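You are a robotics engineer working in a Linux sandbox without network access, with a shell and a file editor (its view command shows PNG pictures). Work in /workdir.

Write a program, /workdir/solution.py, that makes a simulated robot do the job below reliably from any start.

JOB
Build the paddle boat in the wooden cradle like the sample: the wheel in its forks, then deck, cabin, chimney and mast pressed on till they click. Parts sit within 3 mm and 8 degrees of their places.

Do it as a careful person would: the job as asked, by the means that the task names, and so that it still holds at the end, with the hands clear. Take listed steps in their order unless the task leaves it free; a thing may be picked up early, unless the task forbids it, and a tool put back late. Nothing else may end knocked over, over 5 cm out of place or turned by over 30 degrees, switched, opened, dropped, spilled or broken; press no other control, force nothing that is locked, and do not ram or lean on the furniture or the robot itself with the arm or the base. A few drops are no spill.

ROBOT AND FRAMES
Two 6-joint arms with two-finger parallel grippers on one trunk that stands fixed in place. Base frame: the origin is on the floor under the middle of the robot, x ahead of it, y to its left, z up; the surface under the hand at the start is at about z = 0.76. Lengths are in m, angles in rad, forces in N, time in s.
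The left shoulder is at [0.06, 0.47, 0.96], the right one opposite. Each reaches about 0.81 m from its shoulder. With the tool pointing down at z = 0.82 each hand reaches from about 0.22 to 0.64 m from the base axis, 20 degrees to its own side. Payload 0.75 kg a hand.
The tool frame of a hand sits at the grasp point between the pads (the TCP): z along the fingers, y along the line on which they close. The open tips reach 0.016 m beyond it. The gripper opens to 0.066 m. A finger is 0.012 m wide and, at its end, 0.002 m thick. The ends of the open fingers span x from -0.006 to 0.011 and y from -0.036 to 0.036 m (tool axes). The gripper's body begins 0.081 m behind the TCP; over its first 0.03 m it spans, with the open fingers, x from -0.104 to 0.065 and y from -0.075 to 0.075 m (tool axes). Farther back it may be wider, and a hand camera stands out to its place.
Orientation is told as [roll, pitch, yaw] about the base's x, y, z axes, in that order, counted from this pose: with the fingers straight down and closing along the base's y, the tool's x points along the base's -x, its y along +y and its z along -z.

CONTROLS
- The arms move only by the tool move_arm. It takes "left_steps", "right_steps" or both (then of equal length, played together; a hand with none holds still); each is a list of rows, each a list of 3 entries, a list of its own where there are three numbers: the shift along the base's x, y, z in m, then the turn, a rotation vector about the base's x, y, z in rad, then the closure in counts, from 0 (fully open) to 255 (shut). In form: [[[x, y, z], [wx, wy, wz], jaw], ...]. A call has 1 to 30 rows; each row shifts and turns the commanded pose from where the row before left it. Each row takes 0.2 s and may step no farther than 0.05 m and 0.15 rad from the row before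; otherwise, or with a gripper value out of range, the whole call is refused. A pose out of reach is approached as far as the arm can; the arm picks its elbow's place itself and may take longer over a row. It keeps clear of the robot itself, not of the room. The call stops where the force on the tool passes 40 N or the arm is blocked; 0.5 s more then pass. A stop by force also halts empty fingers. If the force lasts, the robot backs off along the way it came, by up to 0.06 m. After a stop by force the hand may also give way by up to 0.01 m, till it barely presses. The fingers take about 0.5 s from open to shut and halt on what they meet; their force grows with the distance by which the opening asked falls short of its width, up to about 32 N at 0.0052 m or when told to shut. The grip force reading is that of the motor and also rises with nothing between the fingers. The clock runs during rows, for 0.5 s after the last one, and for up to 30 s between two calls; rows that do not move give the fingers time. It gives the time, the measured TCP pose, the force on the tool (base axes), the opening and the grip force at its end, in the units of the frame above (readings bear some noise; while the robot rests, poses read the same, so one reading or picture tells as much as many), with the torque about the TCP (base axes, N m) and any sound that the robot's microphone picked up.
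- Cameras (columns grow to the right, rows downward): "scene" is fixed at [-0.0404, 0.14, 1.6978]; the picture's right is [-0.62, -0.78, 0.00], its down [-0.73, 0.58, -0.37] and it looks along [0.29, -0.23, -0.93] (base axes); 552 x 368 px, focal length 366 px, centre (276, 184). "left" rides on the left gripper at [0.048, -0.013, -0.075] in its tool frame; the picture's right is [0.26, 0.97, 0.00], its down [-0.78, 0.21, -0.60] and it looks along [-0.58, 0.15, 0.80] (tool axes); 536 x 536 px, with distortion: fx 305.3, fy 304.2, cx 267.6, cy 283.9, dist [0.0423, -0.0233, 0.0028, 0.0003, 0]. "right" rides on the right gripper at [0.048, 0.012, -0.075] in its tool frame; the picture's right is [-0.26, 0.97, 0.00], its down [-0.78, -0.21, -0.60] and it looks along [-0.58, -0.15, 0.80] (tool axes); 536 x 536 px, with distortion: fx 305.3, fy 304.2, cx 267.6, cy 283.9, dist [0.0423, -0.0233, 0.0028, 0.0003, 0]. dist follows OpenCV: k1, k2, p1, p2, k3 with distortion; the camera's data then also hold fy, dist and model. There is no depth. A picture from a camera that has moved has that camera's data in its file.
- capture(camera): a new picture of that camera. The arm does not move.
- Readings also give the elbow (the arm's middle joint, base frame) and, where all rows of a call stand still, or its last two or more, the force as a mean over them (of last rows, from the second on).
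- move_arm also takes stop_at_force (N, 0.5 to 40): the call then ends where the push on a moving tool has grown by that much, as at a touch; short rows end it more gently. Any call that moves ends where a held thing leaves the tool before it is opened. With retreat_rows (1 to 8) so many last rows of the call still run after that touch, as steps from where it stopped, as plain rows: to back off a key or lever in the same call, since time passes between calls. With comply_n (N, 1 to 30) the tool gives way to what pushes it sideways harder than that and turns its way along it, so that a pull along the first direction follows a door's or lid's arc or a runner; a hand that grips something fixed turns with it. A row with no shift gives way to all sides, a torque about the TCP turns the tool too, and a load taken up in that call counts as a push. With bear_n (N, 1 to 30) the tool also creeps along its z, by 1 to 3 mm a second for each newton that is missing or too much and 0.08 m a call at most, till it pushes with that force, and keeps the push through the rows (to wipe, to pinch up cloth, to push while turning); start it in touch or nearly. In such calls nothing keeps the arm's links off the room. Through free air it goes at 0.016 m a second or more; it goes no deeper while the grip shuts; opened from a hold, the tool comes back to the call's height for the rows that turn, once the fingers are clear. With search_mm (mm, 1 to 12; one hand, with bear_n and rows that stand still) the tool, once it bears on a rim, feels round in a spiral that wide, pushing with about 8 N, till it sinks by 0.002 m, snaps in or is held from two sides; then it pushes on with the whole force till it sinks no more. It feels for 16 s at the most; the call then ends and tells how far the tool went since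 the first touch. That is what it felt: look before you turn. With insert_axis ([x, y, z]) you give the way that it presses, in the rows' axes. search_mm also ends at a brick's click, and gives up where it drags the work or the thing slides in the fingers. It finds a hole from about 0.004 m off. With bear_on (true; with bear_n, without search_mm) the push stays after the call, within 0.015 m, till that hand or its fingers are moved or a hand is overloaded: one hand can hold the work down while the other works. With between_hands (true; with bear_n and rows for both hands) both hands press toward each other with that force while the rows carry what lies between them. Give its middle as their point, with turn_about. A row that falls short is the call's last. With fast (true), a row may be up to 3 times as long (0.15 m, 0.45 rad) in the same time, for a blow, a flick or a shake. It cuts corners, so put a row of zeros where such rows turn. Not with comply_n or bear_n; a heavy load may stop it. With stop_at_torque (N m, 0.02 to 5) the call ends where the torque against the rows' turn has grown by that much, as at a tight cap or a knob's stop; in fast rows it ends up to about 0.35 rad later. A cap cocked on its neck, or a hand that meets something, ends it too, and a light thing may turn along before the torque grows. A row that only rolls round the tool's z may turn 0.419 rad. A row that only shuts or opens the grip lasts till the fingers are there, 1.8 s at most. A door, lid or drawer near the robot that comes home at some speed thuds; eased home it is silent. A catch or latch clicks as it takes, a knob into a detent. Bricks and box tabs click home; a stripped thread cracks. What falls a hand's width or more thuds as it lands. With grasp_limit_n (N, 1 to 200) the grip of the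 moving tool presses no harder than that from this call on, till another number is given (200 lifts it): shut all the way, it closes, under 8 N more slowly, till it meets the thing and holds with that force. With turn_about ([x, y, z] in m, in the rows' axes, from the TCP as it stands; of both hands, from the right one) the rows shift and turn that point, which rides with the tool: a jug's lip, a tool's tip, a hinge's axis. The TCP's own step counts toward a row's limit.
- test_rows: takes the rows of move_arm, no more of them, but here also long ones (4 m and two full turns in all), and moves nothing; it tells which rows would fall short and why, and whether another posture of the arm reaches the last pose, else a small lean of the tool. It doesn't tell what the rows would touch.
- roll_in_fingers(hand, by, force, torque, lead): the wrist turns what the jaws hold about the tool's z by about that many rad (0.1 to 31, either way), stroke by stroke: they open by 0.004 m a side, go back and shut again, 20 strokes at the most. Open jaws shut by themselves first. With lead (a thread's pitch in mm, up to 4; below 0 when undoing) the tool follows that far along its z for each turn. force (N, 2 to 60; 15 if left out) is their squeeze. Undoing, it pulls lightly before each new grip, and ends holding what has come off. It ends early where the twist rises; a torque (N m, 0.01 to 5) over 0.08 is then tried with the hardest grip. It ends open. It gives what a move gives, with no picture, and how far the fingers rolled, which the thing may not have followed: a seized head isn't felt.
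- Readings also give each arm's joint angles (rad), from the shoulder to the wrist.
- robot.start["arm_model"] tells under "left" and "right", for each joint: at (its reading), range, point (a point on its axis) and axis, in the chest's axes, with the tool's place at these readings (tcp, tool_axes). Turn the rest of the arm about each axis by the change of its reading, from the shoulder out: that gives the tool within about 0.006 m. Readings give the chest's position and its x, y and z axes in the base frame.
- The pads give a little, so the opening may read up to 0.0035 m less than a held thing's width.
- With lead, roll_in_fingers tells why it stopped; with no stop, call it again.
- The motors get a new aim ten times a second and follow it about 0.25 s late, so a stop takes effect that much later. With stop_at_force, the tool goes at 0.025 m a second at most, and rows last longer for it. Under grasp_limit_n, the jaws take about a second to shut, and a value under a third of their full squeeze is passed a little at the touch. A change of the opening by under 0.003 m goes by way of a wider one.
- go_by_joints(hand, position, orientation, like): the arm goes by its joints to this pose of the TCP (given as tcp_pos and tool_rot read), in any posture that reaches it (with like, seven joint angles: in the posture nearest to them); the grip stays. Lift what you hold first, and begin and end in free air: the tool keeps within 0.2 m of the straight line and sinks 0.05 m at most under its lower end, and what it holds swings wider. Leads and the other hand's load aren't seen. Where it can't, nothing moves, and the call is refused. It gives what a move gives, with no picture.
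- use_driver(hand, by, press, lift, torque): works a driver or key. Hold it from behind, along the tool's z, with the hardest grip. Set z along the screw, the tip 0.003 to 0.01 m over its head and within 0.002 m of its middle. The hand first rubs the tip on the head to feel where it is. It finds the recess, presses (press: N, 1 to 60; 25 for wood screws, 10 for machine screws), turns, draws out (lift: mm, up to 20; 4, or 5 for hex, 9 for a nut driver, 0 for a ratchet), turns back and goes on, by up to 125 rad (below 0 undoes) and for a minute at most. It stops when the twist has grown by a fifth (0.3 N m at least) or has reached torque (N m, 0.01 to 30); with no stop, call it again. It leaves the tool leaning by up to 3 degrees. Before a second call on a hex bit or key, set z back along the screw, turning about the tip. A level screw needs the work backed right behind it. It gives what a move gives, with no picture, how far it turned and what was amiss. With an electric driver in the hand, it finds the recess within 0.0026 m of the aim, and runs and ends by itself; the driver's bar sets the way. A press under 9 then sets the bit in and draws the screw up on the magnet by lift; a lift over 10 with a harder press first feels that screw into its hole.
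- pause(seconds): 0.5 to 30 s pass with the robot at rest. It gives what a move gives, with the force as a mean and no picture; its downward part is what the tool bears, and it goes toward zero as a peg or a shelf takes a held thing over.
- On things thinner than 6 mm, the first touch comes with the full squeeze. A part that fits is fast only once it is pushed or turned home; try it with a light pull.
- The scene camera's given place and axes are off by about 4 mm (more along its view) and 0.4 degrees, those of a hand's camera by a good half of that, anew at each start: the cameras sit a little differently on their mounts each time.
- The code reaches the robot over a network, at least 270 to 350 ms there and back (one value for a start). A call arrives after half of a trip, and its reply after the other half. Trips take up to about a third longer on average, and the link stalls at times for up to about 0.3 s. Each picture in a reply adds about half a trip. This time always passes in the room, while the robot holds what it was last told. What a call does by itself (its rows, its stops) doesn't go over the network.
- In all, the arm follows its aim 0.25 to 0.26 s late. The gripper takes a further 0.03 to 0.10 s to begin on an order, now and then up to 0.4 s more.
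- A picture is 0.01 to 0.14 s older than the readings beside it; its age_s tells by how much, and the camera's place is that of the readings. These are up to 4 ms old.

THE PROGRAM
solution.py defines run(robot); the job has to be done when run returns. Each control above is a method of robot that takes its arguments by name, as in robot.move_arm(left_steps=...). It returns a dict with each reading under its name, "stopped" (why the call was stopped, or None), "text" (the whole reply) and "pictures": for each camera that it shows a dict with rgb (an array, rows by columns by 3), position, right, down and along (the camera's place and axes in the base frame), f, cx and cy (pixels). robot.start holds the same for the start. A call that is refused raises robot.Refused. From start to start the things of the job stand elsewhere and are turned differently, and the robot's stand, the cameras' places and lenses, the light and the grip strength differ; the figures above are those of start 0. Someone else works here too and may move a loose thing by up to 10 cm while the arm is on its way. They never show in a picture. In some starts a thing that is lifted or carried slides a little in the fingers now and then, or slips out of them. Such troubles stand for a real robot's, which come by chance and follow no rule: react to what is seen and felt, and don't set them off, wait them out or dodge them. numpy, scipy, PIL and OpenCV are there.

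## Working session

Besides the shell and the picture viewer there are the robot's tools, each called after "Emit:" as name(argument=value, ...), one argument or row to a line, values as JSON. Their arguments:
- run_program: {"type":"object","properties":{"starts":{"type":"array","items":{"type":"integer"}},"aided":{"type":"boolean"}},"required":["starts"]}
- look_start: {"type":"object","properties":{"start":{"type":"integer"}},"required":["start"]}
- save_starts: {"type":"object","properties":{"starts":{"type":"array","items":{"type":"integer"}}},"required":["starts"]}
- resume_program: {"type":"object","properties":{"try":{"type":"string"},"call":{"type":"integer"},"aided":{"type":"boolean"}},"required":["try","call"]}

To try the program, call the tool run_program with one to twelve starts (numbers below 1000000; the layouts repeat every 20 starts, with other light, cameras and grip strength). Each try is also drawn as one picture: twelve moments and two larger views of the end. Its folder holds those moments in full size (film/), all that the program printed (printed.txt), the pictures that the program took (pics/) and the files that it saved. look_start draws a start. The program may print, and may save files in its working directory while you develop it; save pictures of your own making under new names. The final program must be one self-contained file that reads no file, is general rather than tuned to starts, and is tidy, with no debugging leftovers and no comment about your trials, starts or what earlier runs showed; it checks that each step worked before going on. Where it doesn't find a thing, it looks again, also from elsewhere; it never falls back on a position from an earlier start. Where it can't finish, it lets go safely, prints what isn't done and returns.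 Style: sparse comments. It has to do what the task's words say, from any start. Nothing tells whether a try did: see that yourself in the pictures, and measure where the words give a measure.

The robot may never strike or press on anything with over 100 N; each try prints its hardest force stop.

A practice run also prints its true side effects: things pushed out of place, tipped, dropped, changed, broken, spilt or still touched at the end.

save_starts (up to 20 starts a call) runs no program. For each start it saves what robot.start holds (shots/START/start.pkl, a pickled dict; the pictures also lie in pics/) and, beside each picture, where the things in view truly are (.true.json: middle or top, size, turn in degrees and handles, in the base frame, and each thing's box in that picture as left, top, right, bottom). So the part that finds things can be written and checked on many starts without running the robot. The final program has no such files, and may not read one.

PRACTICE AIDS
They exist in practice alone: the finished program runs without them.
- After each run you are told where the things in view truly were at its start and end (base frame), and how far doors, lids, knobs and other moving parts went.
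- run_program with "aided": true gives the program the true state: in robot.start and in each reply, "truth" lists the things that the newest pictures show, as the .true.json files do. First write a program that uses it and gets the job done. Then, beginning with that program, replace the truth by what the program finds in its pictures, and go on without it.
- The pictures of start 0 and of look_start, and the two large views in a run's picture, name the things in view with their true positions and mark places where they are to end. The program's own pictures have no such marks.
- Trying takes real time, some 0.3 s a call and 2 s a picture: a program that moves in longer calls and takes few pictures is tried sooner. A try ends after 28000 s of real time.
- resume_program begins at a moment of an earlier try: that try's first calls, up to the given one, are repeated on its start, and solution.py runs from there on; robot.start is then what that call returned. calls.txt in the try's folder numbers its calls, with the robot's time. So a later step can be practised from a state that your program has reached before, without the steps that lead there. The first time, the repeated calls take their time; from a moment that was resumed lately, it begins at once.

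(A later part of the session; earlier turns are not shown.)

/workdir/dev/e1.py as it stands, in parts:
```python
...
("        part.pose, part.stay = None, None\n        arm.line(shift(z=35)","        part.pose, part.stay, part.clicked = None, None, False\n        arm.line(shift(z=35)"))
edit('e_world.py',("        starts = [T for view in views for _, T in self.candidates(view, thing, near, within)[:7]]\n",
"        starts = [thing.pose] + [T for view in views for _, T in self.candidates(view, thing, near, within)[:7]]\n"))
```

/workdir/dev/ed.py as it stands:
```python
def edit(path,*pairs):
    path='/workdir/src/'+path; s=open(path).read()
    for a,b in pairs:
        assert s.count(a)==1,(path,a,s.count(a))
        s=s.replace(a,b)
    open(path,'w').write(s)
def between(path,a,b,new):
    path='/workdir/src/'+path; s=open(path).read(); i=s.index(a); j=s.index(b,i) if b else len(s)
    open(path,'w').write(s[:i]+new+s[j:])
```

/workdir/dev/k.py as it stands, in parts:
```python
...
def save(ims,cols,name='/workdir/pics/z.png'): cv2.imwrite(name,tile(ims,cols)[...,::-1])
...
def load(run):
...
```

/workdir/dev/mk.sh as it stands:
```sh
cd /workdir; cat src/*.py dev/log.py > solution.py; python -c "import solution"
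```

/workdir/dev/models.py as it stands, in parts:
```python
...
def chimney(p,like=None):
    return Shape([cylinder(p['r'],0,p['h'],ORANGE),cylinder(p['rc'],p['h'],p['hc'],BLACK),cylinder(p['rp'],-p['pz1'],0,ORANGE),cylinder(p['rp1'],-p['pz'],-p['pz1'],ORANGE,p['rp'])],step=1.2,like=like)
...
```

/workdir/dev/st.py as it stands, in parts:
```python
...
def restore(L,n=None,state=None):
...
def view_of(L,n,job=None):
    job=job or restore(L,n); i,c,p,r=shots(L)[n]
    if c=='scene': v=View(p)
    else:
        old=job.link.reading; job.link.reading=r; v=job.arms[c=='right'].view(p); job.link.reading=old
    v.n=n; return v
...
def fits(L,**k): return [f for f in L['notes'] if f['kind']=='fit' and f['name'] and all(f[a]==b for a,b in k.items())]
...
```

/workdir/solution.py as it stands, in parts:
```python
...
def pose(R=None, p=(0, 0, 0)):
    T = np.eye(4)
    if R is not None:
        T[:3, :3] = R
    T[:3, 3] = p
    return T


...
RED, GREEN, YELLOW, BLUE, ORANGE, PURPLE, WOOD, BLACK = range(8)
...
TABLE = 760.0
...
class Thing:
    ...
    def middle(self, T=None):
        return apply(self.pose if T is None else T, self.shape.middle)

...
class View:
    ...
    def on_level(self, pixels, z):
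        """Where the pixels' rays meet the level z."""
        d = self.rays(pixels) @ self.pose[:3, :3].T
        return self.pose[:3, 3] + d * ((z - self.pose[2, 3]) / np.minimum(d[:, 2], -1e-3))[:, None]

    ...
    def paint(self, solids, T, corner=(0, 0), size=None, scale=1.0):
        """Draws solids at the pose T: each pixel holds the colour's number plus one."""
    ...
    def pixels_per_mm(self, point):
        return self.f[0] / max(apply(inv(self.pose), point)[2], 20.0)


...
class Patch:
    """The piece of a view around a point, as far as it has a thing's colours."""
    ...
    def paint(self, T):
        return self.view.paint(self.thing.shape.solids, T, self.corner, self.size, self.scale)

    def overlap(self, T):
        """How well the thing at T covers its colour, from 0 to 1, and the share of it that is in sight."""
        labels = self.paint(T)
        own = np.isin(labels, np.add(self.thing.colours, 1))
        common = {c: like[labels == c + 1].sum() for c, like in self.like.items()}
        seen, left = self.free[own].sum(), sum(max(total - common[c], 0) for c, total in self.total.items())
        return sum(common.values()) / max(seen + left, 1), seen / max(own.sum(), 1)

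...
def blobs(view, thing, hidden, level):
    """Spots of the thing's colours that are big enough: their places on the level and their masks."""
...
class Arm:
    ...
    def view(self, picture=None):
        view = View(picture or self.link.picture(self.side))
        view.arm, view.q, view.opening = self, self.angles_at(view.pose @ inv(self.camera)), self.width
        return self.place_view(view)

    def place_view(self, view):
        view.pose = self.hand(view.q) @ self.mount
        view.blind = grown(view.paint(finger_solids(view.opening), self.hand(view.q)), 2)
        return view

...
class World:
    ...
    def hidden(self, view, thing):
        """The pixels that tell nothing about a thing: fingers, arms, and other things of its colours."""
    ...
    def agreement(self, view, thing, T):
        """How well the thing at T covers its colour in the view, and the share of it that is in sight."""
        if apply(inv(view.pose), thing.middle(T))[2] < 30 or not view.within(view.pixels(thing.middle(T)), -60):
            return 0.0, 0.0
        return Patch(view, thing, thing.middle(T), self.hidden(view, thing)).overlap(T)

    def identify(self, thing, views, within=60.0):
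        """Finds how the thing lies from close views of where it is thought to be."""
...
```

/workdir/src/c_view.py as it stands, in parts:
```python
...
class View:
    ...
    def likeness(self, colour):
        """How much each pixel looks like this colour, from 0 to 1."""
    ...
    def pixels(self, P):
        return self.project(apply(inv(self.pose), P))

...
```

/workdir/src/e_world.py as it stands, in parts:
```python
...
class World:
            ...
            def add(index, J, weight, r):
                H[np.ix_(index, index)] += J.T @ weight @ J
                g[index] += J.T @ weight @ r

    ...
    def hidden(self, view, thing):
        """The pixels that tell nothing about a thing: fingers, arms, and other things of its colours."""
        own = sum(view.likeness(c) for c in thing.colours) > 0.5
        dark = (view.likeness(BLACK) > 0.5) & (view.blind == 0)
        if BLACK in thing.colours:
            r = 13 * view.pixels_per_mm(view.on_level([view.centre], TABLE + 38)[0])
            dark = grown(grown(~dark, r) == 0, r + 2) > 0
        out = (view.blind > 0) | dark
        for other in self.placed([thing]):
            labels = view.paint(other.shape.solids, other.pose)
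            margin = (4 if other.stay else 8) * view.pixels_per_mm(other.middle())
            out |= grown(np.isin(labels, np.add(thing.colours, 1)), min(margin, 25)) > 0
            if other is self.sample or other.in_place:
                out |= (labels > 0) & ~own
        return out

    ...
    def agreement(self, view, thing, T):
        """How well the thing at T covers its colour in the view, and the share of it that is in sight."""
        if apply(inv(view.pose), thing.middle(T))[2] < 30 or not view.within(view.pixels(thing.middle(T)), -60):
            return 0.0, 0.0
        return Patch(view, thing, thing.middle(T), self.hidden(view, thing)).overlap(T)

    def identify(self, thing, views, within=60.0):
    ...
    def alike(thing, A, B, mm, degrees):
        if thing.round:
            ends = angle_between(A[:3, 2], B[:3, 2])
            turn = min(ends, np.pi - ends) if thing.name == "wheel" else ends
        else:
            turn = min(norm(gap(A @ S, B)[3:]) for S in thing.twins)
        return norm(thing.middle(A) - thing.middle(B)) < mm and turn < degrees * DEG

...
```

View /workdir/pics/z.png

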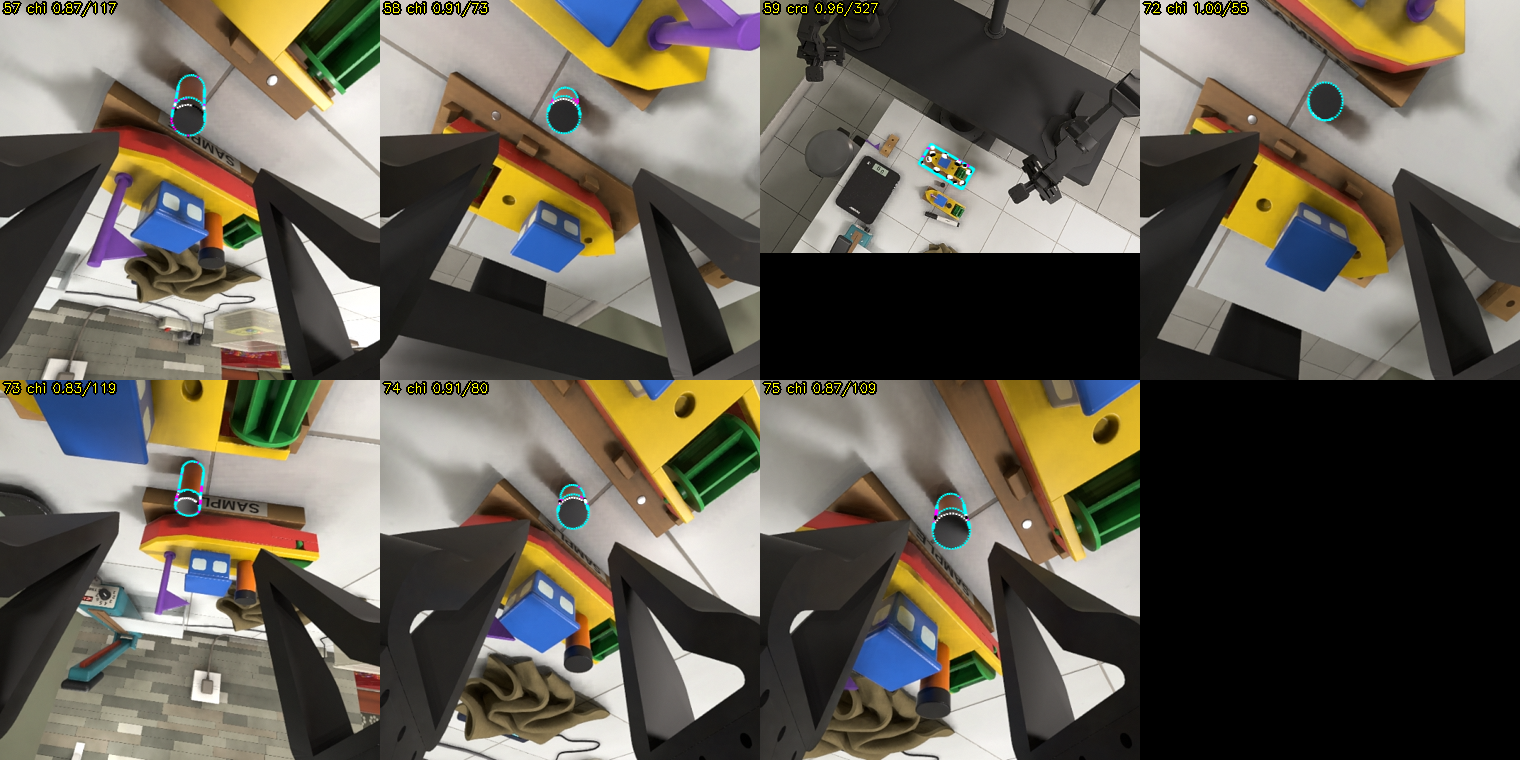

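```bash
cd /workdir/dev; python - <<'E'
from st import *
import solution
solution.dbg2=print
L=load('033_start16'); 
for ns in ((57,58),(72,73)):
    job=restore(L,ns[-1]); W=job.world; vs=[view_of(L,n,job) for n in ns]
    print(W.identify(W.chimney,vs), [W.agreement(v,W.chimney,W.chimney.pose) for v in vs])
job=restore(L,58); W=job.world; vs=[view_of(L,n,job) for n in (57,58)]
ims=[]
for v in vs:
    c=v.pixels(W.chimney.middle()).astype(int); s=np.s_[c[1]-80:c[1]+80,c[0]-80:c[0]+80]
    ims.append(cv2.resize(v.rgb[s],(320,320)))
    ims.append(cv2.resize((np.dstack([v.likeness(ORANGE),v.likeness(BLACK),W.hidden(v,W.chimney)])[s]*255).astype(np.uint8),(320,320)))
    print(v.hsv[c[1]-25,c[0]],v.hsv[c[1]-20,c[0]-8],v.hsv[c[1]+15,c[0]])
save(ims,4)
E
sed -n '/    def likeness/,/^class Outline/p' ../src/c_view.py; sed -n '/self.free = cut/,/^def guesses/p' ../src/c_view.py
```

```text
False [(np.float32(0.41351873), np.float64(0.3255691627790906)), (np.float32(0.094715744), np.float64(0.3283571982070914))]
True [(np.float32(0.56183153), np.float64(1.0)), (np.float32(0.49839622), np.float64(0.6168731163287985))]
    def likeness(self, colour):
        """How much each pixel looks like this colour, from 0 to 1."""
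        if colour not in self.maps:
            h, s, v = self.hsv[..., 0], self.hsv[..., 1], self.hsv[..., 2]
            if colour == BLACK:
                out = ramp(-v, -0.43, -0.33) * ramp(-s * v, -0.09, -0.05)
            else:
                hue, below, above, sat = HUES[colour]
                d = (h - 10 * (np.minimum(s, 1) - 0.5) - hue + 180) % 360 - 180
                out = (ramp(d, -below - 3, -below + 3) * ramp(-d, -above - 3, -above + 3)
                       * ramp(s, sat - 0.08, sat + 0.08) * ramp(s * v, 0.035, 0.07))
            self.maps[colour] = out.astype(np.float32)
        return self.maps[colour]

    def project(self, P):
        """Pixels of points given in the camera's frame."""
        z = np.maximum(P[..., 2], 1.0)
        x, y = np.clip(P[..., 0] / z, -1.6, 1.6), np.clip(P[..., 1] / z, -1.6, 1.6)
        k1, k2, p1, p2 = self.dist[:4]
        r2 = x * x + y * y
        near = np.minimum(r2, 2.0)
        k = 1 + k1 * near + k2 * near * near
        return np.stack([x * k + 2 * p1 * x * y + p2 * (r2 + 2 * x * x),
                         y * k + p1 * (r2 + 2 * y * y) + 2 * p2 * x * y], -1) * self.f + self.centre

    def rays(self, pixels):
        K = np.array([[self.f[0], 0, self.centre[0]], [0, self.f[1], self.centre[1]], [0, 0, 1]])
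        xy = cv2.undistortPoints(np.asarray(pixels, float).reshape(-1, 1, 2), K, self.dist).reshape(-1, 2)
        return np.c_[xy, np.ones(len(xy))]

    def on_level(self, pixels, z):
        """Where the pixels' rays meet the level z."""
        d = self.rays(pixels) @ self.pose[:3, :3].T
        return self.pose[:3, 3] + d * ((z - self.pose[2, 3]) / np.minimum(d[:, 2], -1e-3))[:, None]

    def pixels(self, P):
        return self.project(apply(inv(self.pose), P))

    def within(self, uv, margin=3):
        return ((uv[..., 0] > margin) & (uv[..., 0] < self.width - 1 - margin)
                & (uv[..., 1] > margin) & (uv[..., 1] < self.height - 1 - margin))

    def paint(self, solids, T, corner=(0, 0), size=None, scale=1.0):
        """Draws solids at the pose T: each pixel holds the colour's number plus one."""
        out = np.zeros(size or (self.height, self.width), np.uint8)
        P = apply(inv(self.pose) @ T, np.concatenate([s.corners for s in solids]))
        uv = np.round(((self.project(P) + 0.5 - corner) * scale - 0.5) * 8).astype(np.int32)
        ends = np.cumsum([0] + [len(s.corners) for s in solids])
        depth = np.add.reduceat(P[:, 2], ends[:-1]) / np.diff(ends)
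        for k in np.argsort(-depth):
            if depth[k] > 0:
                cv2.fillConvexPoly(out, cv2.convexHull(uv[ends[k]:ends[k + 1]]), solids[k].colour + 1, shift=3)
        return out

    def pixels_per_mm(self, point):
        return self.f[0] / max(apply(inv(self.pose), point)[2], 20.0)


def grown(mask, r):
    r = max(int(round(r)), 1)
    return cv2.dilate((mask > 0).astype(np.uint8), cv2.getStructuringElement(cv2.MORPH_ELLIPSE, (2 * r + 1,) * 2))


def sample(image, uv):
    uv = uv.astype(np.float32)
    return cv2.remap(image, uv[..., 0], uv[..., 1], cv2.INTER_LINEAR, borderMode=cv2.BORDER_REPLICATE)


class Outline:
        self.free = cut(hidden == 0)
        self.like = {c: cut(view.likeness(c)) * self.free for c in thing.colours}
        self.total = {c: float((like * (1 if seed is None else cut(seed))).sum()) for c, like in self.like.items()}
        self.total.pop(BLACK, None)

    def paint(self, T):
        return self.view.paint(self.thing.shape.solids, T, self.corner, self.size, self.scale)

    def overlap(self, T):
        """How well the thing at T covers its colour, from 0 to 1, and the share of it that is in sight."""
        labels = self.paint(T)
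        own = np.isin(labels, np.add(self.thing.colours, 1))
        common = {c: like[labels == c + 1].sum() for c, like in self.like.items()}
        seen, left = self.free[own].sum(), sum(max(total - common[c], 0) for c, total in self.total.items())
        return sum(common.values()) / max(seen + left, 1), seen / max(own.sum(), 1)

    def slide(self, T):
        """Shifts the thing over the table to where it covers its colour best."""
        m = self.margin
        labels = self.paint(T)[m:-m, m:-m]
        masks = {c: (labels == c + 1).astype(np.float32) for c in self.like}
        common = {c: cv2.matchTemplate(self.like[c], masks[c], cv2.TM_CCORR) for c in masks}
        left = sum(np.maximum(total - common[c], 0) for c, total in self.total.items())
        whole = sum(masks.values())
        seen = cv2.matchTemplate(self.free, whole, cv2.TM_CCORR)
        score = sum(common.values()) / (0.9 * seen + 0.1 * whole.sum() + left + 1)
        dy, dx = np.unravel_index(score.argmax(), score.shape)
        middle = self.thing.middle(T)
        moved = self.view.on_level([self.view.pixels(middle) + np.array([dx - m, dy - m]) / self.scale], middle[2])
        return float(score[dy, dx]), shift(*(moved[0] - middle)) @ T


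def blobs(view, thing, hidden, level):
    """Spots of the thing's colours that are big enough: their places on the level and their masks."""
    like = sum(view.likeness(c) for c in thing.colours if c != BLACK) * (hidden == 0)
    scale = view.pixels_per_mm(view.on_level([view.centre], level)[0])
    count, labels = cv2.connectedComponents(grown(like > 0.5, min(3 * scale, 4)))
    weights = np.bincount(labels.ravel(), like.ravel(), count)
    out = []
    for k in [k for k in np.argsort(-weights) if k and weights[k] > 5][:60]:
        rows, columns = np.nonzero((labels == k) & (like > 0.5))
        point = view.on_level([(columns.mean(), rows.mean())], level)[0]
        if 0.02 < weights[k] / (thing.shape.radius * view.pixels_per_mm(point)) ** 2 < 12:
            out.append((point, labels == k))
    return out


def guesses(view, thing, point, seed, hidden, level, rests=None):Traceback (most recent call last):
  File "<stdin>", line 12, in <module>
AttributeError: 'View' object has no attribute 'rgb'
```

View /workdir/pics/z.png

```text
The path /workdir/pics/z.png does not exist. Please provide a valid path.
```

```bash
cd /workdir/dev; grep -n "remove\|unlink" k.py; python - <<'E'
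from st import *
L=load('033_start16'); 
job=restore(L,58); W=job.world; vs=[view_of(L,n,job) for n in (57,58)]
ims=[]
for v in vs:
    c=v.pixels(W.chimney.middle()).astype(int); s=np.s_[c[1]-80:c[1]+80,c[0]-80:c[0]+80]
    ims.append(cv2.resize(np.clip(v.smooth[s],0,255).astype(np.uint8),(320,320)))
    ims.append(cv2.resize((np.dstack([v.likeness(ORANGE),v.likeness(BLACK),W.hidden(v,W.chimney)])[s]*255).astype(np.uint8),(320,320)))
    print(v.hsv[c[1]-25,c[0]],v.hsv[c[1]-20,c[0]-8],v.hsv[c[1]+15,c[0]])
save(ims,4)
E
```

```text
61:if os.path.exists('/workdir/pics/z.png'): os.remove('/workdir/pics/z.png')
[17.12  0.58  0.37] [19.45  0.6   0.39] [275.29   0.02   0.19]
[333.32   0.02   0.5 ] [15.84  0.38  0.59] [220.5    0.06   0.18]
```

View /workdir/pics/z.png

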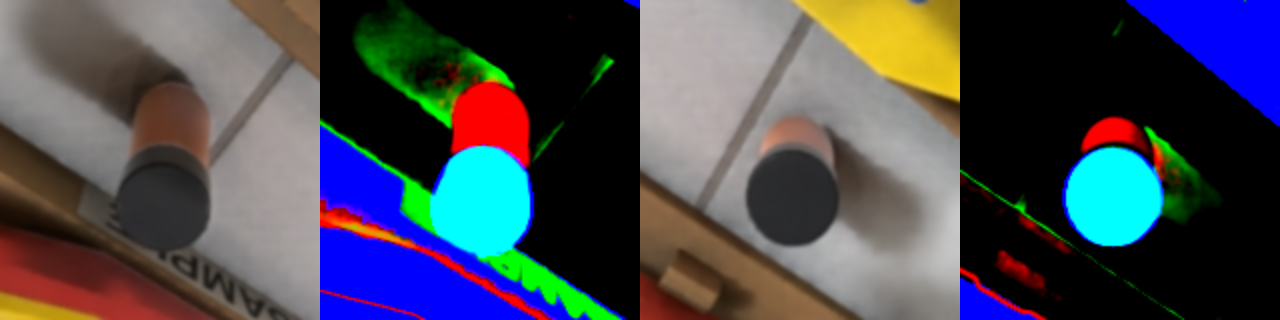

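```bash
cd /workdir/dev; python - <<'E'
from ed import *
edit('e_world.py',
("            r = 13 * view.pixels_per_mm(view.on_level([view.centre], TABLE + 38)[0])\n",
 "            r = 15 * view.f[0] / max(view.pose[2, 3] - TABLE - 38, 60)\n"),
('''        return Patch(view, thing, thing.middle(T), self.hidden(view, thing)).overlap(T)
''','''        hidden, own = self.hidden(view, thing), view.paint(thing.shape.solids, T) > 0
        seed = sum((spot for _, spot in blobs(view, thing, hidden, thing.middle(T)[2]) if spot[own].any()), own)
        return Patch(view, thing, thing.middle(T), hidden, seed).overlap(T)
'''))
E
sh mk.sh; cat > t17.py <<'E'
"""python t17.py RUNS: identify again at each logged inspection; compares with what the run found"""
from st import *
import solution
for d in sys.argv[1:]:
  L=load(d.split('/')[-1]); seen=set(); print(d.split('/')[-1],end=' ')
  for f in fits(L,caller='identify'):
    ns=tuple(n for n,_ in f['views'])
    if len(ns)<2 or ns in seen or f['name']=='boat': continue
    seen.add(ns)
    job=restore(L,ns[-1]); W=job.world; t=next(t for t in W.things if t.name==f['name']); vs=[view_of(L,n,job) for n in ns]
    after=next((x for x in L['notes'] if x['kind']=='state' and x['n']==ns[-1]+1),None)
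    ok=W.identify(t,vs); P=after and after['things'][t.name][0]
    same=ok and P is not None and W.alike(t,t.pose,P,2.5,5)
    cover=[W.agreement(v.arm.place_view(v),t,t.pose) for v in vs]
    print(f"{t.name[:3]}{ns[0]}:{sum(a*b for a,b in cover)/max(sum(b for _,b in cover),.3):.2f}{'' if same else ' <<'+str(ok)}",end=' ',flush=True)
  print()
E
(python t17.py ../runs/033_start1[4-9] > /tmp/a.txt &  python t17.py ../runs/033_start{2,7,8,10} ../runs/032_start{3,5} > /tmp/b.txt; wait); cat /tmp/a.txt /tmp/b.txt
```

```text
033_start14 cab15:0.92 <<True mas17:0.87 <<True hul23:0.94 <<True whe34:0.93 <<True dec43:0.93 <<True dec59:0.92 <<True cab70:0.93 <<True chi79:0.83 <<True mas88:0.94 <<True mas94:0.93 <<True 
033_start15 mas15:0.87 <<True hul17:0.95 <<True whe27:0.92 <<True whe38:0.93 <<True dec47:0.89 <<True cab57:0.94 <<True chi67:0.88 mas80:0.93 <<True mas129:0.91 <<True 
033_start16 hul15:0.96 whe25:0.93 dec34:0.93 <<True cab46:0.86 <<True chi57:0.89 <<True chi72:0.88 <<True mas89:0.93 <<True 
033_start17 chi15:0.87 <<True mas21:0.91 <<True mas27:0.92 <<True hul29:0.95 <<True whe39:0.93 <<True whe49:0.92 <<True dec59:0.86 <<True cab72:0.90 <<True chi82:0.93 <<True mas99:0.93 <<True 
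033_start18 mas15:0.88 <<True hul21:0.96 whe31:0.92 <<True dec40:0.91 <<True cab63:0.96 <<True chi73:0.91 mas84:0.93 <<True 
033_start19 mas15:0.88 <<True hul21:0.96 whe33:0.93 <<True dec42:0.92 <<True dec82:0.90 cab92:0.91 chi101:0.80 <<True mas111:0.94 <<True mas122:0.89 <<True mas132:0.89 <<True mas137:0.89 <<True mas142:0.89 <<True 
033_start2 hul15:0.95 whe25:0.95 dec34:0.93 <<True cab54:0.88 <<True chi63:0.91 <<True mas74:0.83 <<True 
033_start7 cab15:0.89 <<True hul17:0.96 <<True whe27:0.93 dec36:0.93 cab49:0.86 chi58:0.73 mas69:0.93 <<True 
033_start8 cab15:0.93 <<True hul17:0.96 <<True whe27:0.93 <<True dec36:0.87 <<True cab48:0.87 <<True chi57:0.77 <<True mas68:0.93 <<True 
033_start10 chi15:0.91 <<True mas17:0.91 <<True hul23:0.96 <<True whe33:0.93 <<True dec42:0.91 <<True cab55:0.88 <<True chi64:0.91 <<True mas77:0.93 <<True 
032_start3 chi15:0.88 <<True mas21:0.85 <<True mas34:0.86 <<True mas46:0.84 <<True hul48:0.96 whe58:0.92 <<True dec67:0.93 cab77:0.93 <<True chi88:0.91 <<True mas100:0.90 <<True 
032_start5 mas15:0.89 <<True hul21:0.95 <<True whe31:0.92 <<True dec40:0.87 dec46:0.88 cab56:0.93 <<True chi67:0.91 mas76:0.93 <<True 
```

Emit:
run_program(
  starts=[11,15,19,100,104,109,112,113,103,116],
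)

```text
start 11: the program ran to its end; ended at 1667 s after 667 calls; force stops 0; side effects: none; picture: runs/034_start11/film.png
truly, at the start (base frame, m): red hull middle [0.497, 0.341, 0.774], turned -173.0 degrees; green paddle wheel middle [0.407, 0.257, 0.779], turned -95.0 degrees; yellow deck middle [0.302, -0.108, 0.766], turned -92.0 degrees; blue cabin middle [0.535, 0.038, 0.778], turned -61.0 degrees; orange chimney middle [0.306, 0.057, 0.782], turned -28.0 degrees; purple mast middle [0.316, 0.142, 0.768], turned -69.0 degrees; glued sample boat middle [0.502, 0.176, 0.817], turned -90.0 degrees; kitchen scale tare button middle [0.519, -0.155, 0.779], slid to -0.0 (shut 0.0, open 0.002); marker pen middle [0.555, 0.2, 0.769], turned -78.0 degrees; kitchen scale middle [0.605, -0.1, 0.769], turned -90.0 degrees; olive towel middle [0.695, 0.299, 0.781]; sealer timer middle [0.727, -0.017, 0.79], turned to -51.4 degrees (shut -120.0, open 120.0)
truly, at the end (base frame, m): red hull middle [0.374, 0.115, 0.784], turned -90.0 degrees; green paddle wheel middle [0.375, 0.179, 0.791], turned -90.0 degrees; yellow deck middle [0.374, 0.115, 0.798], turned -90.0 degrees; blue cabin middle [0.374, 0.104, 0.816], turned -90.0 degrees; orange chimney middle [0.374, 0.14, 0.82], turned -122.0 degrees; purple mast middle [0.374, 0.077, 0.831], turned 90.0 degrees; glued sample boat middle [0.504, 0.18, 0.817], turned -89.0 degrees; marker pen middle [0.555, 0.2, 0.769], turned -78.0 degrees; kitchen scale tare button middle [0.519, -0.155, 0.779], slid to -0.0 (shut 0.0, open 0.002)
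truly, parts that move: kitchen scale tare button slides from 0 (shut) to 2 (open) mm: -0 at the start, -0 to -0 on the way, -0 at the end; sealer timer turns from -120 (shut) to 120 (open) degrees: -51.4 at the start, -51.4 to -51.4 on the way, -51.4 at the end; sealer arm turns from -20 (shut) to 0 (open) degrees: -20 at the start, -20 to -20 on the way, -20 at the end
the hull is not where it was
the cabin is not where it was
the chimney does not sit in its place
there is no free way for the hand
The boat is built; 4 of 4 clicks were heard to hold.
calls 667 pictures 171 real 1983 cpu 241

start 15: the program ran to its end; ended at 685 s after 302 calls; force stops 0; side effects: none; picture: runs/034_start15/film.png
truly, at the start (base frame, m): red hull middle [0.296, 0.309, 0.774], turned -42.0 degrees; green paddle wheel middle [0.361, 0.159, 0.779], turned -89.0 degrees; yellow deck middle [0.265, -0.215, 0.766], turned -84.0 degrees; blue cabin middle [0.346, -0.129, 0.778], turned 84.0 degrees; orange chimney middle [0.39, 0.045, 0.782], turned 16.0 degrees; purple mast middle [0.275, -0.031, 0.768], turned -27.0 degrees; glued sample boat middle [0.452, 0.076, 0.817], turned -90.0 degrees; marker pen middle [0.505, 0.1, 0.769], turned -78.0 degrees; kitchen scale tare button middle [0.469, -0.255, 0.779], slid to -0.0 (shut 0.0, open 0.002); kitchen scale middle [0.555, -0.2, 0.769], turned -90.0 degrees; olive towel middle [0.645, 0.199, 0.781]
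truly, at the end (base frame, m): red hull middle [0.325, 0.013, 0.784], turned -90.0 degrees; green paddle wheel middle [0.326, 0.077, 0.791], turned -90.0 degrees; yellow deck middle [0.325, 0.013, 0.798], turned -90.0 degrees; blue cabin middle [0.325, 0.003, 0.816], turned 90.0 degrees; orange chimney middle [0.325, 0.039, 0.82], turned -39.0 degrees; purple mast middle [0.325, -0.025, 0.831], turned 90.0 degrees; kitchen scale tare button middle [0.469, -0.255, 0.779], slid to -0.0 (shut 0.0, open 0.002); kitchen scale middle [0.555, -0.2, 0.769], turned -90.0 degrees; glued sample boat middle [0.452, 0.076, 0.817], turned -90.0 degrees; marker pen middle [0.505, 0.1, 0.769], turned -78.0 degrees
truly, parts that move: kitchen scale tare button slides from 0 (shut) to 2 (open) mm: -0 at the start, -0 to -0 on the way, -0 at the end; sealer timer turns from -120 (shut) to 120 (open) degrees: -51.4 at the start, -51.4 to -51.4 on the way, -51.4 at the end; sealer arm turns from -20 (shut) to 0 (open) degrees: -20 at the start, -20 to -20 on the way, -20 at the end
The boat is built; 4 of 4 clicks were heard to hold.
calls 302 pictures 90 real 922 cpu 78

start 19: the program ran to its end; ended at 681 s after 296 calls; force stops 0; side effects: none; picture: runs/034_start19/film.png
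truly, at the start (base frame, m): red hull middle [0.358, 0.337, 0.774], turned 94.0 degrees; green paddle wheel middle [0.443, 0.25, 0.779], turned -88.0 degrees; yellow deck middle [0.354, -0.098, 0.766], turned -101.0 degrees; blue cabin middle [0.501, -0.029, 0.778], turned 60.0 degrees; orange chimney middle [0.428, -0.069, 0.782], turned -148.0 degrees; purple mast middle [0.433, 0.097, 0.774], turned -67.0 degrees; kitchen scale tare button middle [0.569, -0.155, 0.779], slid to -0.0 (shut 0.0, open 0.002); kitchen scale middle [0.655, -0.1, 0.769], turned -90.0 degrees; glued sample boat middle [0.552, 0.176, 0.817], turned -90.0 degrees; marker pen middle [0.605, 0.2, 0.769], turned -78.0 degrees; sealer timer middle [0.777, -0.016, 0.79], turned to -51.4 degrees (shut -120.0, open 120.0)
truly, at the end (base frame, m): red hull middle [0.425, 0.114, 0.784], turned -90.0 degrees; green paddle wheel middle [0.426, 0.177, 0.791], turned -90.0 degrees; yellow deck middle [0.425, 0.114, 0.798], turned -90.0 degrees; blue cabin middle [0.425, 0.103, 0.816], turned 90.0 degrees; orange chimney middle [0.425, 0.139, 0.82], turned -170.0 degrees; purple mast middle [0.425, 0.075, 0.831], turned 90.0 degrees; glued sample boat middle [0.552, 0.176, 0.817], turned -90.0 degrees; kitchen scale tare button middle [0.569, -0.155, 0.779], slid to -0.0 (shut 0.0, open 0.002)
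truly, parts that move: kitchen scale tare button slides from 0 (shut) to 2 (open) mm: -0 at the start, -0 to -0 on the way, -0 at the end; sealer timer turns from -120 (shut) to 120 (open) degrees: -51.4 at the start, -51.4 to -51.4 on the way, -51.4 at the end; sealer arm turns from -20 (shut) to 0 (open) degrees: -20 at the start, -20 to -20 on the way, -20 at the end
The boat is built; 4 of 4 clicks were heard to hold.
calls 296 pictures 92 real 905 cpu 78

start 100: the program ran to its end; ended at 658 s after 287 calls; force stops 0; side effects: none; picture: runs/034_start100/film.png
truly, at the start (base frame, m): red hull middle [0.299, 0.206, 0.774], turned 160.0 degrees; green paddle wheel middle [0.333, 0.11, 0.779], turned -103.0 degrees; yellow deck middle [0.279, -0.256, 0.766], turned -104.0 degrees; blue cabin middle [0.375, -0.176, 0.778], turned -107.0 degrees; orange chimney middle [0.363, -0.305, 0.782], turned 139.0 degrees; purple mast middle [0.349, -0.118, 0.774], turned 103.0 degrees; glued sample boat middle [0.452, 0.026, 0.817], turned -90.0 degrees; kitchen scale tare button middle [0.469, -0.305, 0.779], slid to -0.0 (shut 0.0, open 0.002); marker pen middle [0.505, 0.05, 0.769], turned -78.0 degrees; kitchen scale middle [0.555, -0.25, 0.769], turned -90.0 degrees; olive towel middle [0.645, 0.15, 0.781]; sealer timer middle [0.677, -0.166, 0.79], turned to -51.4 degrees (shut -120.0, open 120.0); sealer arm middle [0.829, -0.18, 0.898], turned to -20.0 degrees (shut -20.0, open 0.0)
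truly, at the end (base frame, m): red hull middle [0.325, -0.036, 0.784], turned -89.0 degrees; green paddle wheel middle [0.323, 0.027, 0.791], turned -90.0 degrees; yellow deck middle [0.325, -0.036, 0.798], turned -90.0 degrees; blue cabin middle [0.325, -0.047, 0.816], turned -90.0 degrees; orange chimney middle [0.325, -0.011, 0.82], turned 134.0 degrees; purple mast middle [0.325, -0.075, 0.831], turned 90.0 degrees; kitchen scale tare button middle [0.469, -0.305, 0.779], slid to -0.0 (shut 0.0, open 0.002); kitchen scale middle [0.555, -0.25, 0.769], turned -90.0 degrees
truly, parts that move: kitchen scale tare button slides from 0 (shut) to 2 (open) mm: -0 at the start, -0 to -0 on the way, -0 at the end; sealer timer turns from -120 (shut) to 120 (open) degrees: -51.4 at the start, -51.4 to -51.4 on the way, -51.4 at the end; sealer arm turns from -20 (shut) to 0 (open) degrees: -20 at the start, -20 to -20 on the way, -20 at the end
The boat is built; 4 of 4 clicks were heard to hold.
calls 287 pictures 94 real 868 cpu 102

start 104: the program ran to its end; ended at 709 s after 323 calls; force stops 0; side effects: none; picture: runs/034_start104/film.png
truly, at the start (base frame, m): red hull middle [0.337, 0.387, 0.774], turned -60.0 degrees; green paddle wheel middle [0.423, 0.248, 0.779], turned -90.0 degrees; yellow deck middle [0.372, -0.047, 0.766], turned 23.0 degrees; blue cabin middle [0.478, 0.054, 0.778], turned 74.0 degrees; orange chimney middle [0.309, -0.148, 0.782], turned -84.0 degrees; purple mast middle [0.376, 0.074, 0.774], turned -41.0 degrees; kitchen scale tare button middle [0.519, -0.155, 0.779], slid to -0.0 (shut 0.0, open 0.002); glued sample boat middle [0.502, 0.176, 0.817], turned -90.0 degrees; marker pen middle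 [0.555, 0.2, 0.769], turned -78.0 degrees; kitchen scale middle [0.605, -0.1, 0.769], turned -90.0 degrees; olive towel middle [0.695, 0.3, 0.781]; sealer timer middle [0.727, -0.016, 0.79], turned to -51.4 degrees (shut -120.0, open 120.0)
truly, at the end (base frame, m): red hull middle [0.375, 0.115, 0.784], turned -91.0 degrees; green paddle wheel middle [0.374, 0.178, 0.791], turned -91.0 degrees; yellow deck middle [0.375, 0.115, 0.798], turned -91.0 degrees; blue cabin middle [0.375, 0.104, 0.816], turned 90.0 degrees; orange chimney middle [0.375, 0.14, 0.82], turned -114.0 degrees; purple mast middle [0.374, 0.076, 0.831], turned 89.0 degrees; glued sample boat middle [0.502, 0.176, 0.817], turned -90.0 degrees; kitchen scale tare button middle [0.519, -0.155, 0.779], slid to -0.0 (shut 0.0, open 0.002); marker pen middle [0.555, 0.2, 0.769], turned -78.0 degrees
truly, parts that move: kitchen scale tare button slides from 0 (shut) to 2 (open) mm: -0 at the start, -0 to -0 on the way, -0 at the end; sealer timer turns from -120 (shut) to 120 (open) degrees: -51.4 at the start, -51.4 to -51.4 on the way, -51.4 at the end; tool cupboard door turns from 0 (shut) to 108 (open) degrees: 0 at the start, 0 to 0 on the way, 0 at the end; top stock drawer slides from 0 (shut) to 475 (open) mm: 0 at the start, 0 to 0 on the way, 0 at the end; second stock drawer slides from 0 (shut) to 475 (open) mm: 0 at the start, 0 to 0 on the way, 0 at the end; sealer arm turns from -20 (shut) to 0 (open) degrees: -20 at the start, -20 to -20 on the way, -20 at the end
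The boat is built; 4 of 4 clicks were heard to hold.
calls 323 pictures 99 real 959 cpu 86

start 109: the program ran to its end; ended at 754 s after 335 calls; force stops 0; side effects: none; picture: runs/034_start109/film.png
truly, at the start (base frame, m): red hull middle [0.374, 0.258, 0.774], turned 154.0 degrees; green paddle wheel middle [0.353, 0.109, 0.779], turned -86.0 degrees; yellow deck middle [0.265, -0.251, 0.766], turned -90.0 degrees; blue cabin middle [0.391, -0.205, 0.778], turned 46.0 degrees; orange chimney middle [0.342, -0.154, 0.769], turned -140.0 degrees; purple mast middle [0.322, -0.081, 0.774], turned 162.0 degrees; glued sample boat middle [0.452, 0.026, 0.817], turned -90.0 degrees; marker pen middle [0.505, 0.05, 0.769], turned -78.0 degrees; kitchen scale tare button middle [0.469, -0.305, 0.779], slid to -0.0 (shut 0.0, open 0.002); kitchen scale middle [0.555, -0.25, 0.769], turned -90.0 degrees; olive towel middle [0.645, 0.149, 0.781]; sealer timer middle [0.677, -0.167, 0.79], turned to -51.4 degrees (shut -120.0, open 120.0)
truly, at the end (base frame, m): red hull middle [0.324, -0.036, 0.784], turned -90.0 degrees; green paddle wheel middle [0.324, 0.027, 0.791], turned -90.0 degrees; yellow deck middle [0.324, -0.036, 0.798], turned -89.0 degrees; blue cabin middle [0.324, -0.046, 0.816], turned 90.0 degrees; orange chimney middle [0.324, -0.01, 0.82], turned -162.0 degrees; purple mast middle [0.325, -0.074, 0.831], turned 91.0 degrees; kitchen scale tare button middle [0.469, -0.305, 0.779], slid to -0.0 (shut 0.0, open 0.002); kitchen scale middle [0.555, -0.25, 0.769], turned -90.0 degrees
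truly, parts that move: kitchen scale tare button slides from 0 (shut) to 2 (open) mm: -0 at the start, -0 to -0 on the way, -0 at the end; sealer timer turns from -120 (shut) to 120 (open) degrees: -51.4 at the start, -51.4 to -51.4 on the way, -51.4 at the end; sealer arm turns from -20 (shut) to 0 (open) degrees: -20 at the start, -20 to -20 on the way, -20 at the end; tool cupboard door turns from 0 (shut) to 108 (open) degrees: 0 at the start, 0 to 0 on the way, 0 at the end
the chimney is not in the fingers as it was
The boat is built; 4 of 4 clicks were heard to hold.
calls 335 pictures 110 real 1001 cpu 107

start 112: the program ran to its end; ended at 756 s after 349 calls; force stops 0; side effects: none; picture: runs/034_start112/film.png
truly, at the start (base frame, m): red hull middle [0.366, 0.369, 0.774], turned 59.0 degrees; green paddle wheel middle [0.418, 0.155, 0.779], turned -100.0 degrees; yellow deck middle [0.323, -0.216, 0.766], turned -95.0 degrees; blue cabin middle [0.419, -0.281, 0.778], turned -9.0 degrees; orange chimney middle [0.401, -0.119, 0.782], turned 38.0 degrees; purple mast middle [0.283, -0.044, 0.764], turned -166.0 degrees; glued sample boat middle [0.502, 0.076, 0.817], turned -90.0 degrees; kitchen scale tare button middle [0.519, -0.255, 0.779], slid to -0.0 (shut 0.0, open 0.002); marker pen middle [0.555, 0.1, 0.769], turned -78.0 degrees
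truly, at the end (base frame, m): red hull middle [0.374, 0.015, 0.784], turned -90.0 degrees; green paddle wheel middle [0.375, 0.078, 0.791], turned -90.0 degrees; yellow deck middle [0.374, 0.015, 0.798], turned -90.0 degrees; blue cabin middle [0.374, 0.004, 0.816], turned 90.0 degrees; orange chimney middle [0.374, 0.04, 0.82], turned 39.0 degrees; purple mast middle [0.375, -0.024, 0.831], turned 89.0 degrees; kitchen scale tare button middle [0.519, -0.255, 0.779], slid to -0.0 (shut 0.0, open 0.002); kitchen scale middle [0.605, -0.2, 0.769], turned -90.0 degrees; glued sample boat middle [0.502, 0.076, 0.817], turned -90.0 degrees
truly, parts that move: kitchen scale tare button slides from 0 (shut) to 2 (open) mm: -0 at the start, -0 to -0 on the way, -0 at the end; sealer timer turns from -120 (shut) to 120 (open) degrees: -51.4 at the start, -51.4 to -51.4 on the way, -51.4 at the end; sealer arm turns from -20 (shut) to 0 (open) degrees: -20 at the start, -20 to -20 on the way, -20 at the end
there is no free way for the hand
there is no free way for the hand
The boat is built; 4 of 4 clicks were heard to hold.
calls 349 pictures 109 real 996 cpu 96

start 113: the program ran to its end; ended at 673 s after 300 calls; force stops 0; side effects: none; picture: runs/034_start113/film.png
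truly, at the start (base frame, m): red hull middle [0.338, 0.244, 0.774], turned -85.0 degrees; green paddle wheel middle [0.43, 0.16, 0.779], turned -90.0 degrees; yellow deck middle [0.305, -0.195, 0.766], turned -83.0 degrees; blue cabin middle [0.475, -0.062, 0.778], turned 124.0 degrees; orange chimney middle [0.287, -0.022, 0.782], turned -126.0 degrees; purple mast middle [0.413, -0.182, 0.764], turned -33.0 degrees; glued sample boat middle [0.502, 0.076, 0.817], turned -90.0 degrees; kitchen scale tare button middle [0.519, -0.255, 0.779], slid to -0.0 (shut 0.0, open 0.002); marker pen middle [0.555, 0.1, 0.769], turned -78.0 degrees; kitchen scale middle [0.605, -0.2, 0.769], turned -90.0 degrees
truly, at the end (base frame, m): red hull middle [0.374, 0.015, 0.784], turned -90.0 degrees; green paddle wheel middle [0.375, 0.078, 0.791], turned -90.0 degrees; yellow deck middle [0.374, 0.015, 0.798], turned -90.0 degrees; blue cabin middle [0.374, 0.005, 0.816], turned 89.0 degrees; orange chimney middle [0.374, 0.041, 0.82], turned -145.0 degrees; purple mast middle [0.375, -0.023, 0.831], turned 89.0 degrees; kitchen scale tare button middle [0.519, -0.255, 0.779], slid to -0.0 (shut 0.0, open 0.002); glued sample boat middle [0.502, 0.076, 0.817], turned -90.0 degrees; kitchen scale middle [0.605, -0.2, 0.769], turned -90.0 degrees
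truly, parts that move: kitchen scale tare button slides from 0 (shut) to 2 (open) mm: -0 at the start, -0 to -0 on the way, -0 at the end; sealer timer turns from -120 (shut) to 120 (open) degrees: -51.4 at the start, -51.4 to -51.4 on the way, -51.4 at the end; sealer arm turns from -20 (shut) to 0 (open) degrees: -20 at the start, -20 to -20 on the way, -20 at the end; tool cupboard door turns from 0 (shut) to 108 (open) degrees: 0 at the start, 0 to 0 on the way, 0 at the end
the cabin is not where it was
The boat is built; 4 of 4 clicks were heard to hold.
calls 300 pictures 94 real 880 cpu 73

start 103: the program ran to its end; ended at 936 s after 343 calls; force stops 0; side effects: none; picture: runs/034_start103/film.png
truly, at the start (base frame, m): red hull middle [0.369, 0.31, 0.774], turned 168.0 degrees; green paddle wheel middle [0.32, 0.146, 0.779], turned -71.0 degrees; yellow deck middle [0.285, -0.199, 0.766], turned -90.0 degrees; blue cabin middle [0.399, -0.274, 0.778], turned 35.0 degrees; orange chimney middle [0.369, 0.055, 0.792], turned -83.0 degrees; purple mast middle [0.428, -0.016, 0.77], turned 0.0 degrees; glued sample boat middle [0.502, 0.076, 0.817], turned -90.0 degrees; kitchen scale tare button middle [0.519, -0.255, 0.779], slid to -0.0 (shut 0.0, open 0.002); kitchen scale middle [0.605, -0.2, 0.769], turned -90.0 degrees; marker pen middle [0.555, 0.1, 0.769], turned -78.0 degrees
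truly, at the end (base frame, m): red hull middle [0.375, 0.013, 0.784], turned -90.0 degrees; green paddle wheel middle [0.375, 0.076, 0.791], turned -91.0 degrees; yellow deck middle [0.375, 0.013, 0.798], turned -90.0 degrees; blue cabin middle [0.375, 0.003, 0.816], turned 89.0 degrees; orange chimney middle [0.375, 0.039, 0.82], turned -43.0 degrees; purple mast middle [0.427, -0.016, 0.77], turned 0.0 degrees; kitchen scale tare button middle [0.519, -0.255, 0.779], slid to -0.0 (shut 0.0, open 0.002); kitchen scale middle [0.605, -0.2, 0.769], turned -90.0 degrees; glued sample boat middle [0.502, 0.076, 0.817], turned -90.0 degrees
truly, parts that move: kitchen scale tare button slides from 0 (shut) to 2 (open) mm: -0 at the start, -0 to -0 on the way, -0 at the end; sealer timer turns from -120 (shut) to 120 (open) degrees: -51.4 at the start, -51.4 to -51.4 on the way, -51.4 at the end; tool cupboard door turns from 0 (shut) to 108 (open) degrees: 0 at the start, 0 to 0 on the way, 0 at the end; top stock drawer slides from 0 (shut) to 475 (open) mm: 0 at the start, 0 to 0 on the way, 0 at the end; sealer arm turns from -20 (shut) to 0 (open) degrees: -20 at the start, -20 to -20 on the way, -20 at the end; second stock drawer slides from 0 (shut) to 475 (open) mm: 0 at the start, 0 to 0 on the way, 0 at the end
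neither hand can get at the mast
neither hand can get at the mast
neither hand can get at the mast
neither hand can get at the mast
neither hand can get at the mast
neither hand can get at the mast
neither hand can get at the mast
Not fitted: mast
calls 343 pictures 116 real 1195 cpu 204

start 116: the program ran to its end; ended at 686 s after 325 calls; force stops 0; side effects: none; picture: runs/034_start116/film.png
truly, at the start (base frame, m): red hull middle [0.387, 0.371, 0.774], turned 32.0 degrees; green paddle wheel middle [0.418, 0.249, 0.779], turned -86.0 degrees; yellow deck middle [0.302, -0.086, 0.766], turned -95.0 degrees; blue cabin middle [0.425, -0.044, 0.778], turned -145.0 degrees; orange chimney middle [0.447, 0.139, 0.782], turned -109.0 degrees; purple mast middle [0.441, -0.187, 0.764], turned 174.0 degrees; glued sample boat middle [0.502, 0.176, 0.817], turned -90.0 degrees; marker pen middle [0.555, 0.2, 0.769], turned -78.0 degrees; kitchen scale tare button middle [0.519, -0.155, 0.779], slid to -0.0 (shut 0.0, open 0.002); olive towel middle [0.695, 0.299, 0.781]; kitchen scale middle [0.605, -0.1, 0.769], turned -90.0 degrees
truly, at the end (base frame, m): red hull middle [0.375, 0.113, 0.784], turned -90.0 degrees; green paddle wheel middle [0.376, 0.176, 0.791], turned -90.0 degrees; yellow deck middle [0.375, 0.113, 0.798], turned -90.0 degrees; blue cabin middle [0.375, 0.103, 0.816], turned -90.0 degrees; orange chimney middle [0.375, 0.139, 0.82], turned 138.0 degrees; purple mast middle [0.375, 0.075, 0.831], turned 90.0 degrees; glued sample boat middle [0.502, 0.176, 0.817], turned -90.0 degrees; kitchen scale tare button middle [0.519, -0.155, 0.779], slid to -0.0 (shut 0.0, open 0.002); marker pen middle [0.555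, 0.2, 0.769], turned -78.0 degrees
truly, parts that move: kitchen scale tare button slides from 0 (shut) to 2 (open) mm: -0 at the start, -0 to -0 on the way, -0 at the end; sealer timer turns from -120 (shut) to 120 (open) degrees: -51.4 at the start, -51.4 to -51.4 on the way, -51.4 at the end; sealer arm turns from -20 (shut) to 0 (open) degrees: -20 at the start, -20 to -20 on the way, -20 at the end
The boat is built; 4 of 4 clicks were heard to hold.
calls 325 pictures 94 real 892 cpu 71
```

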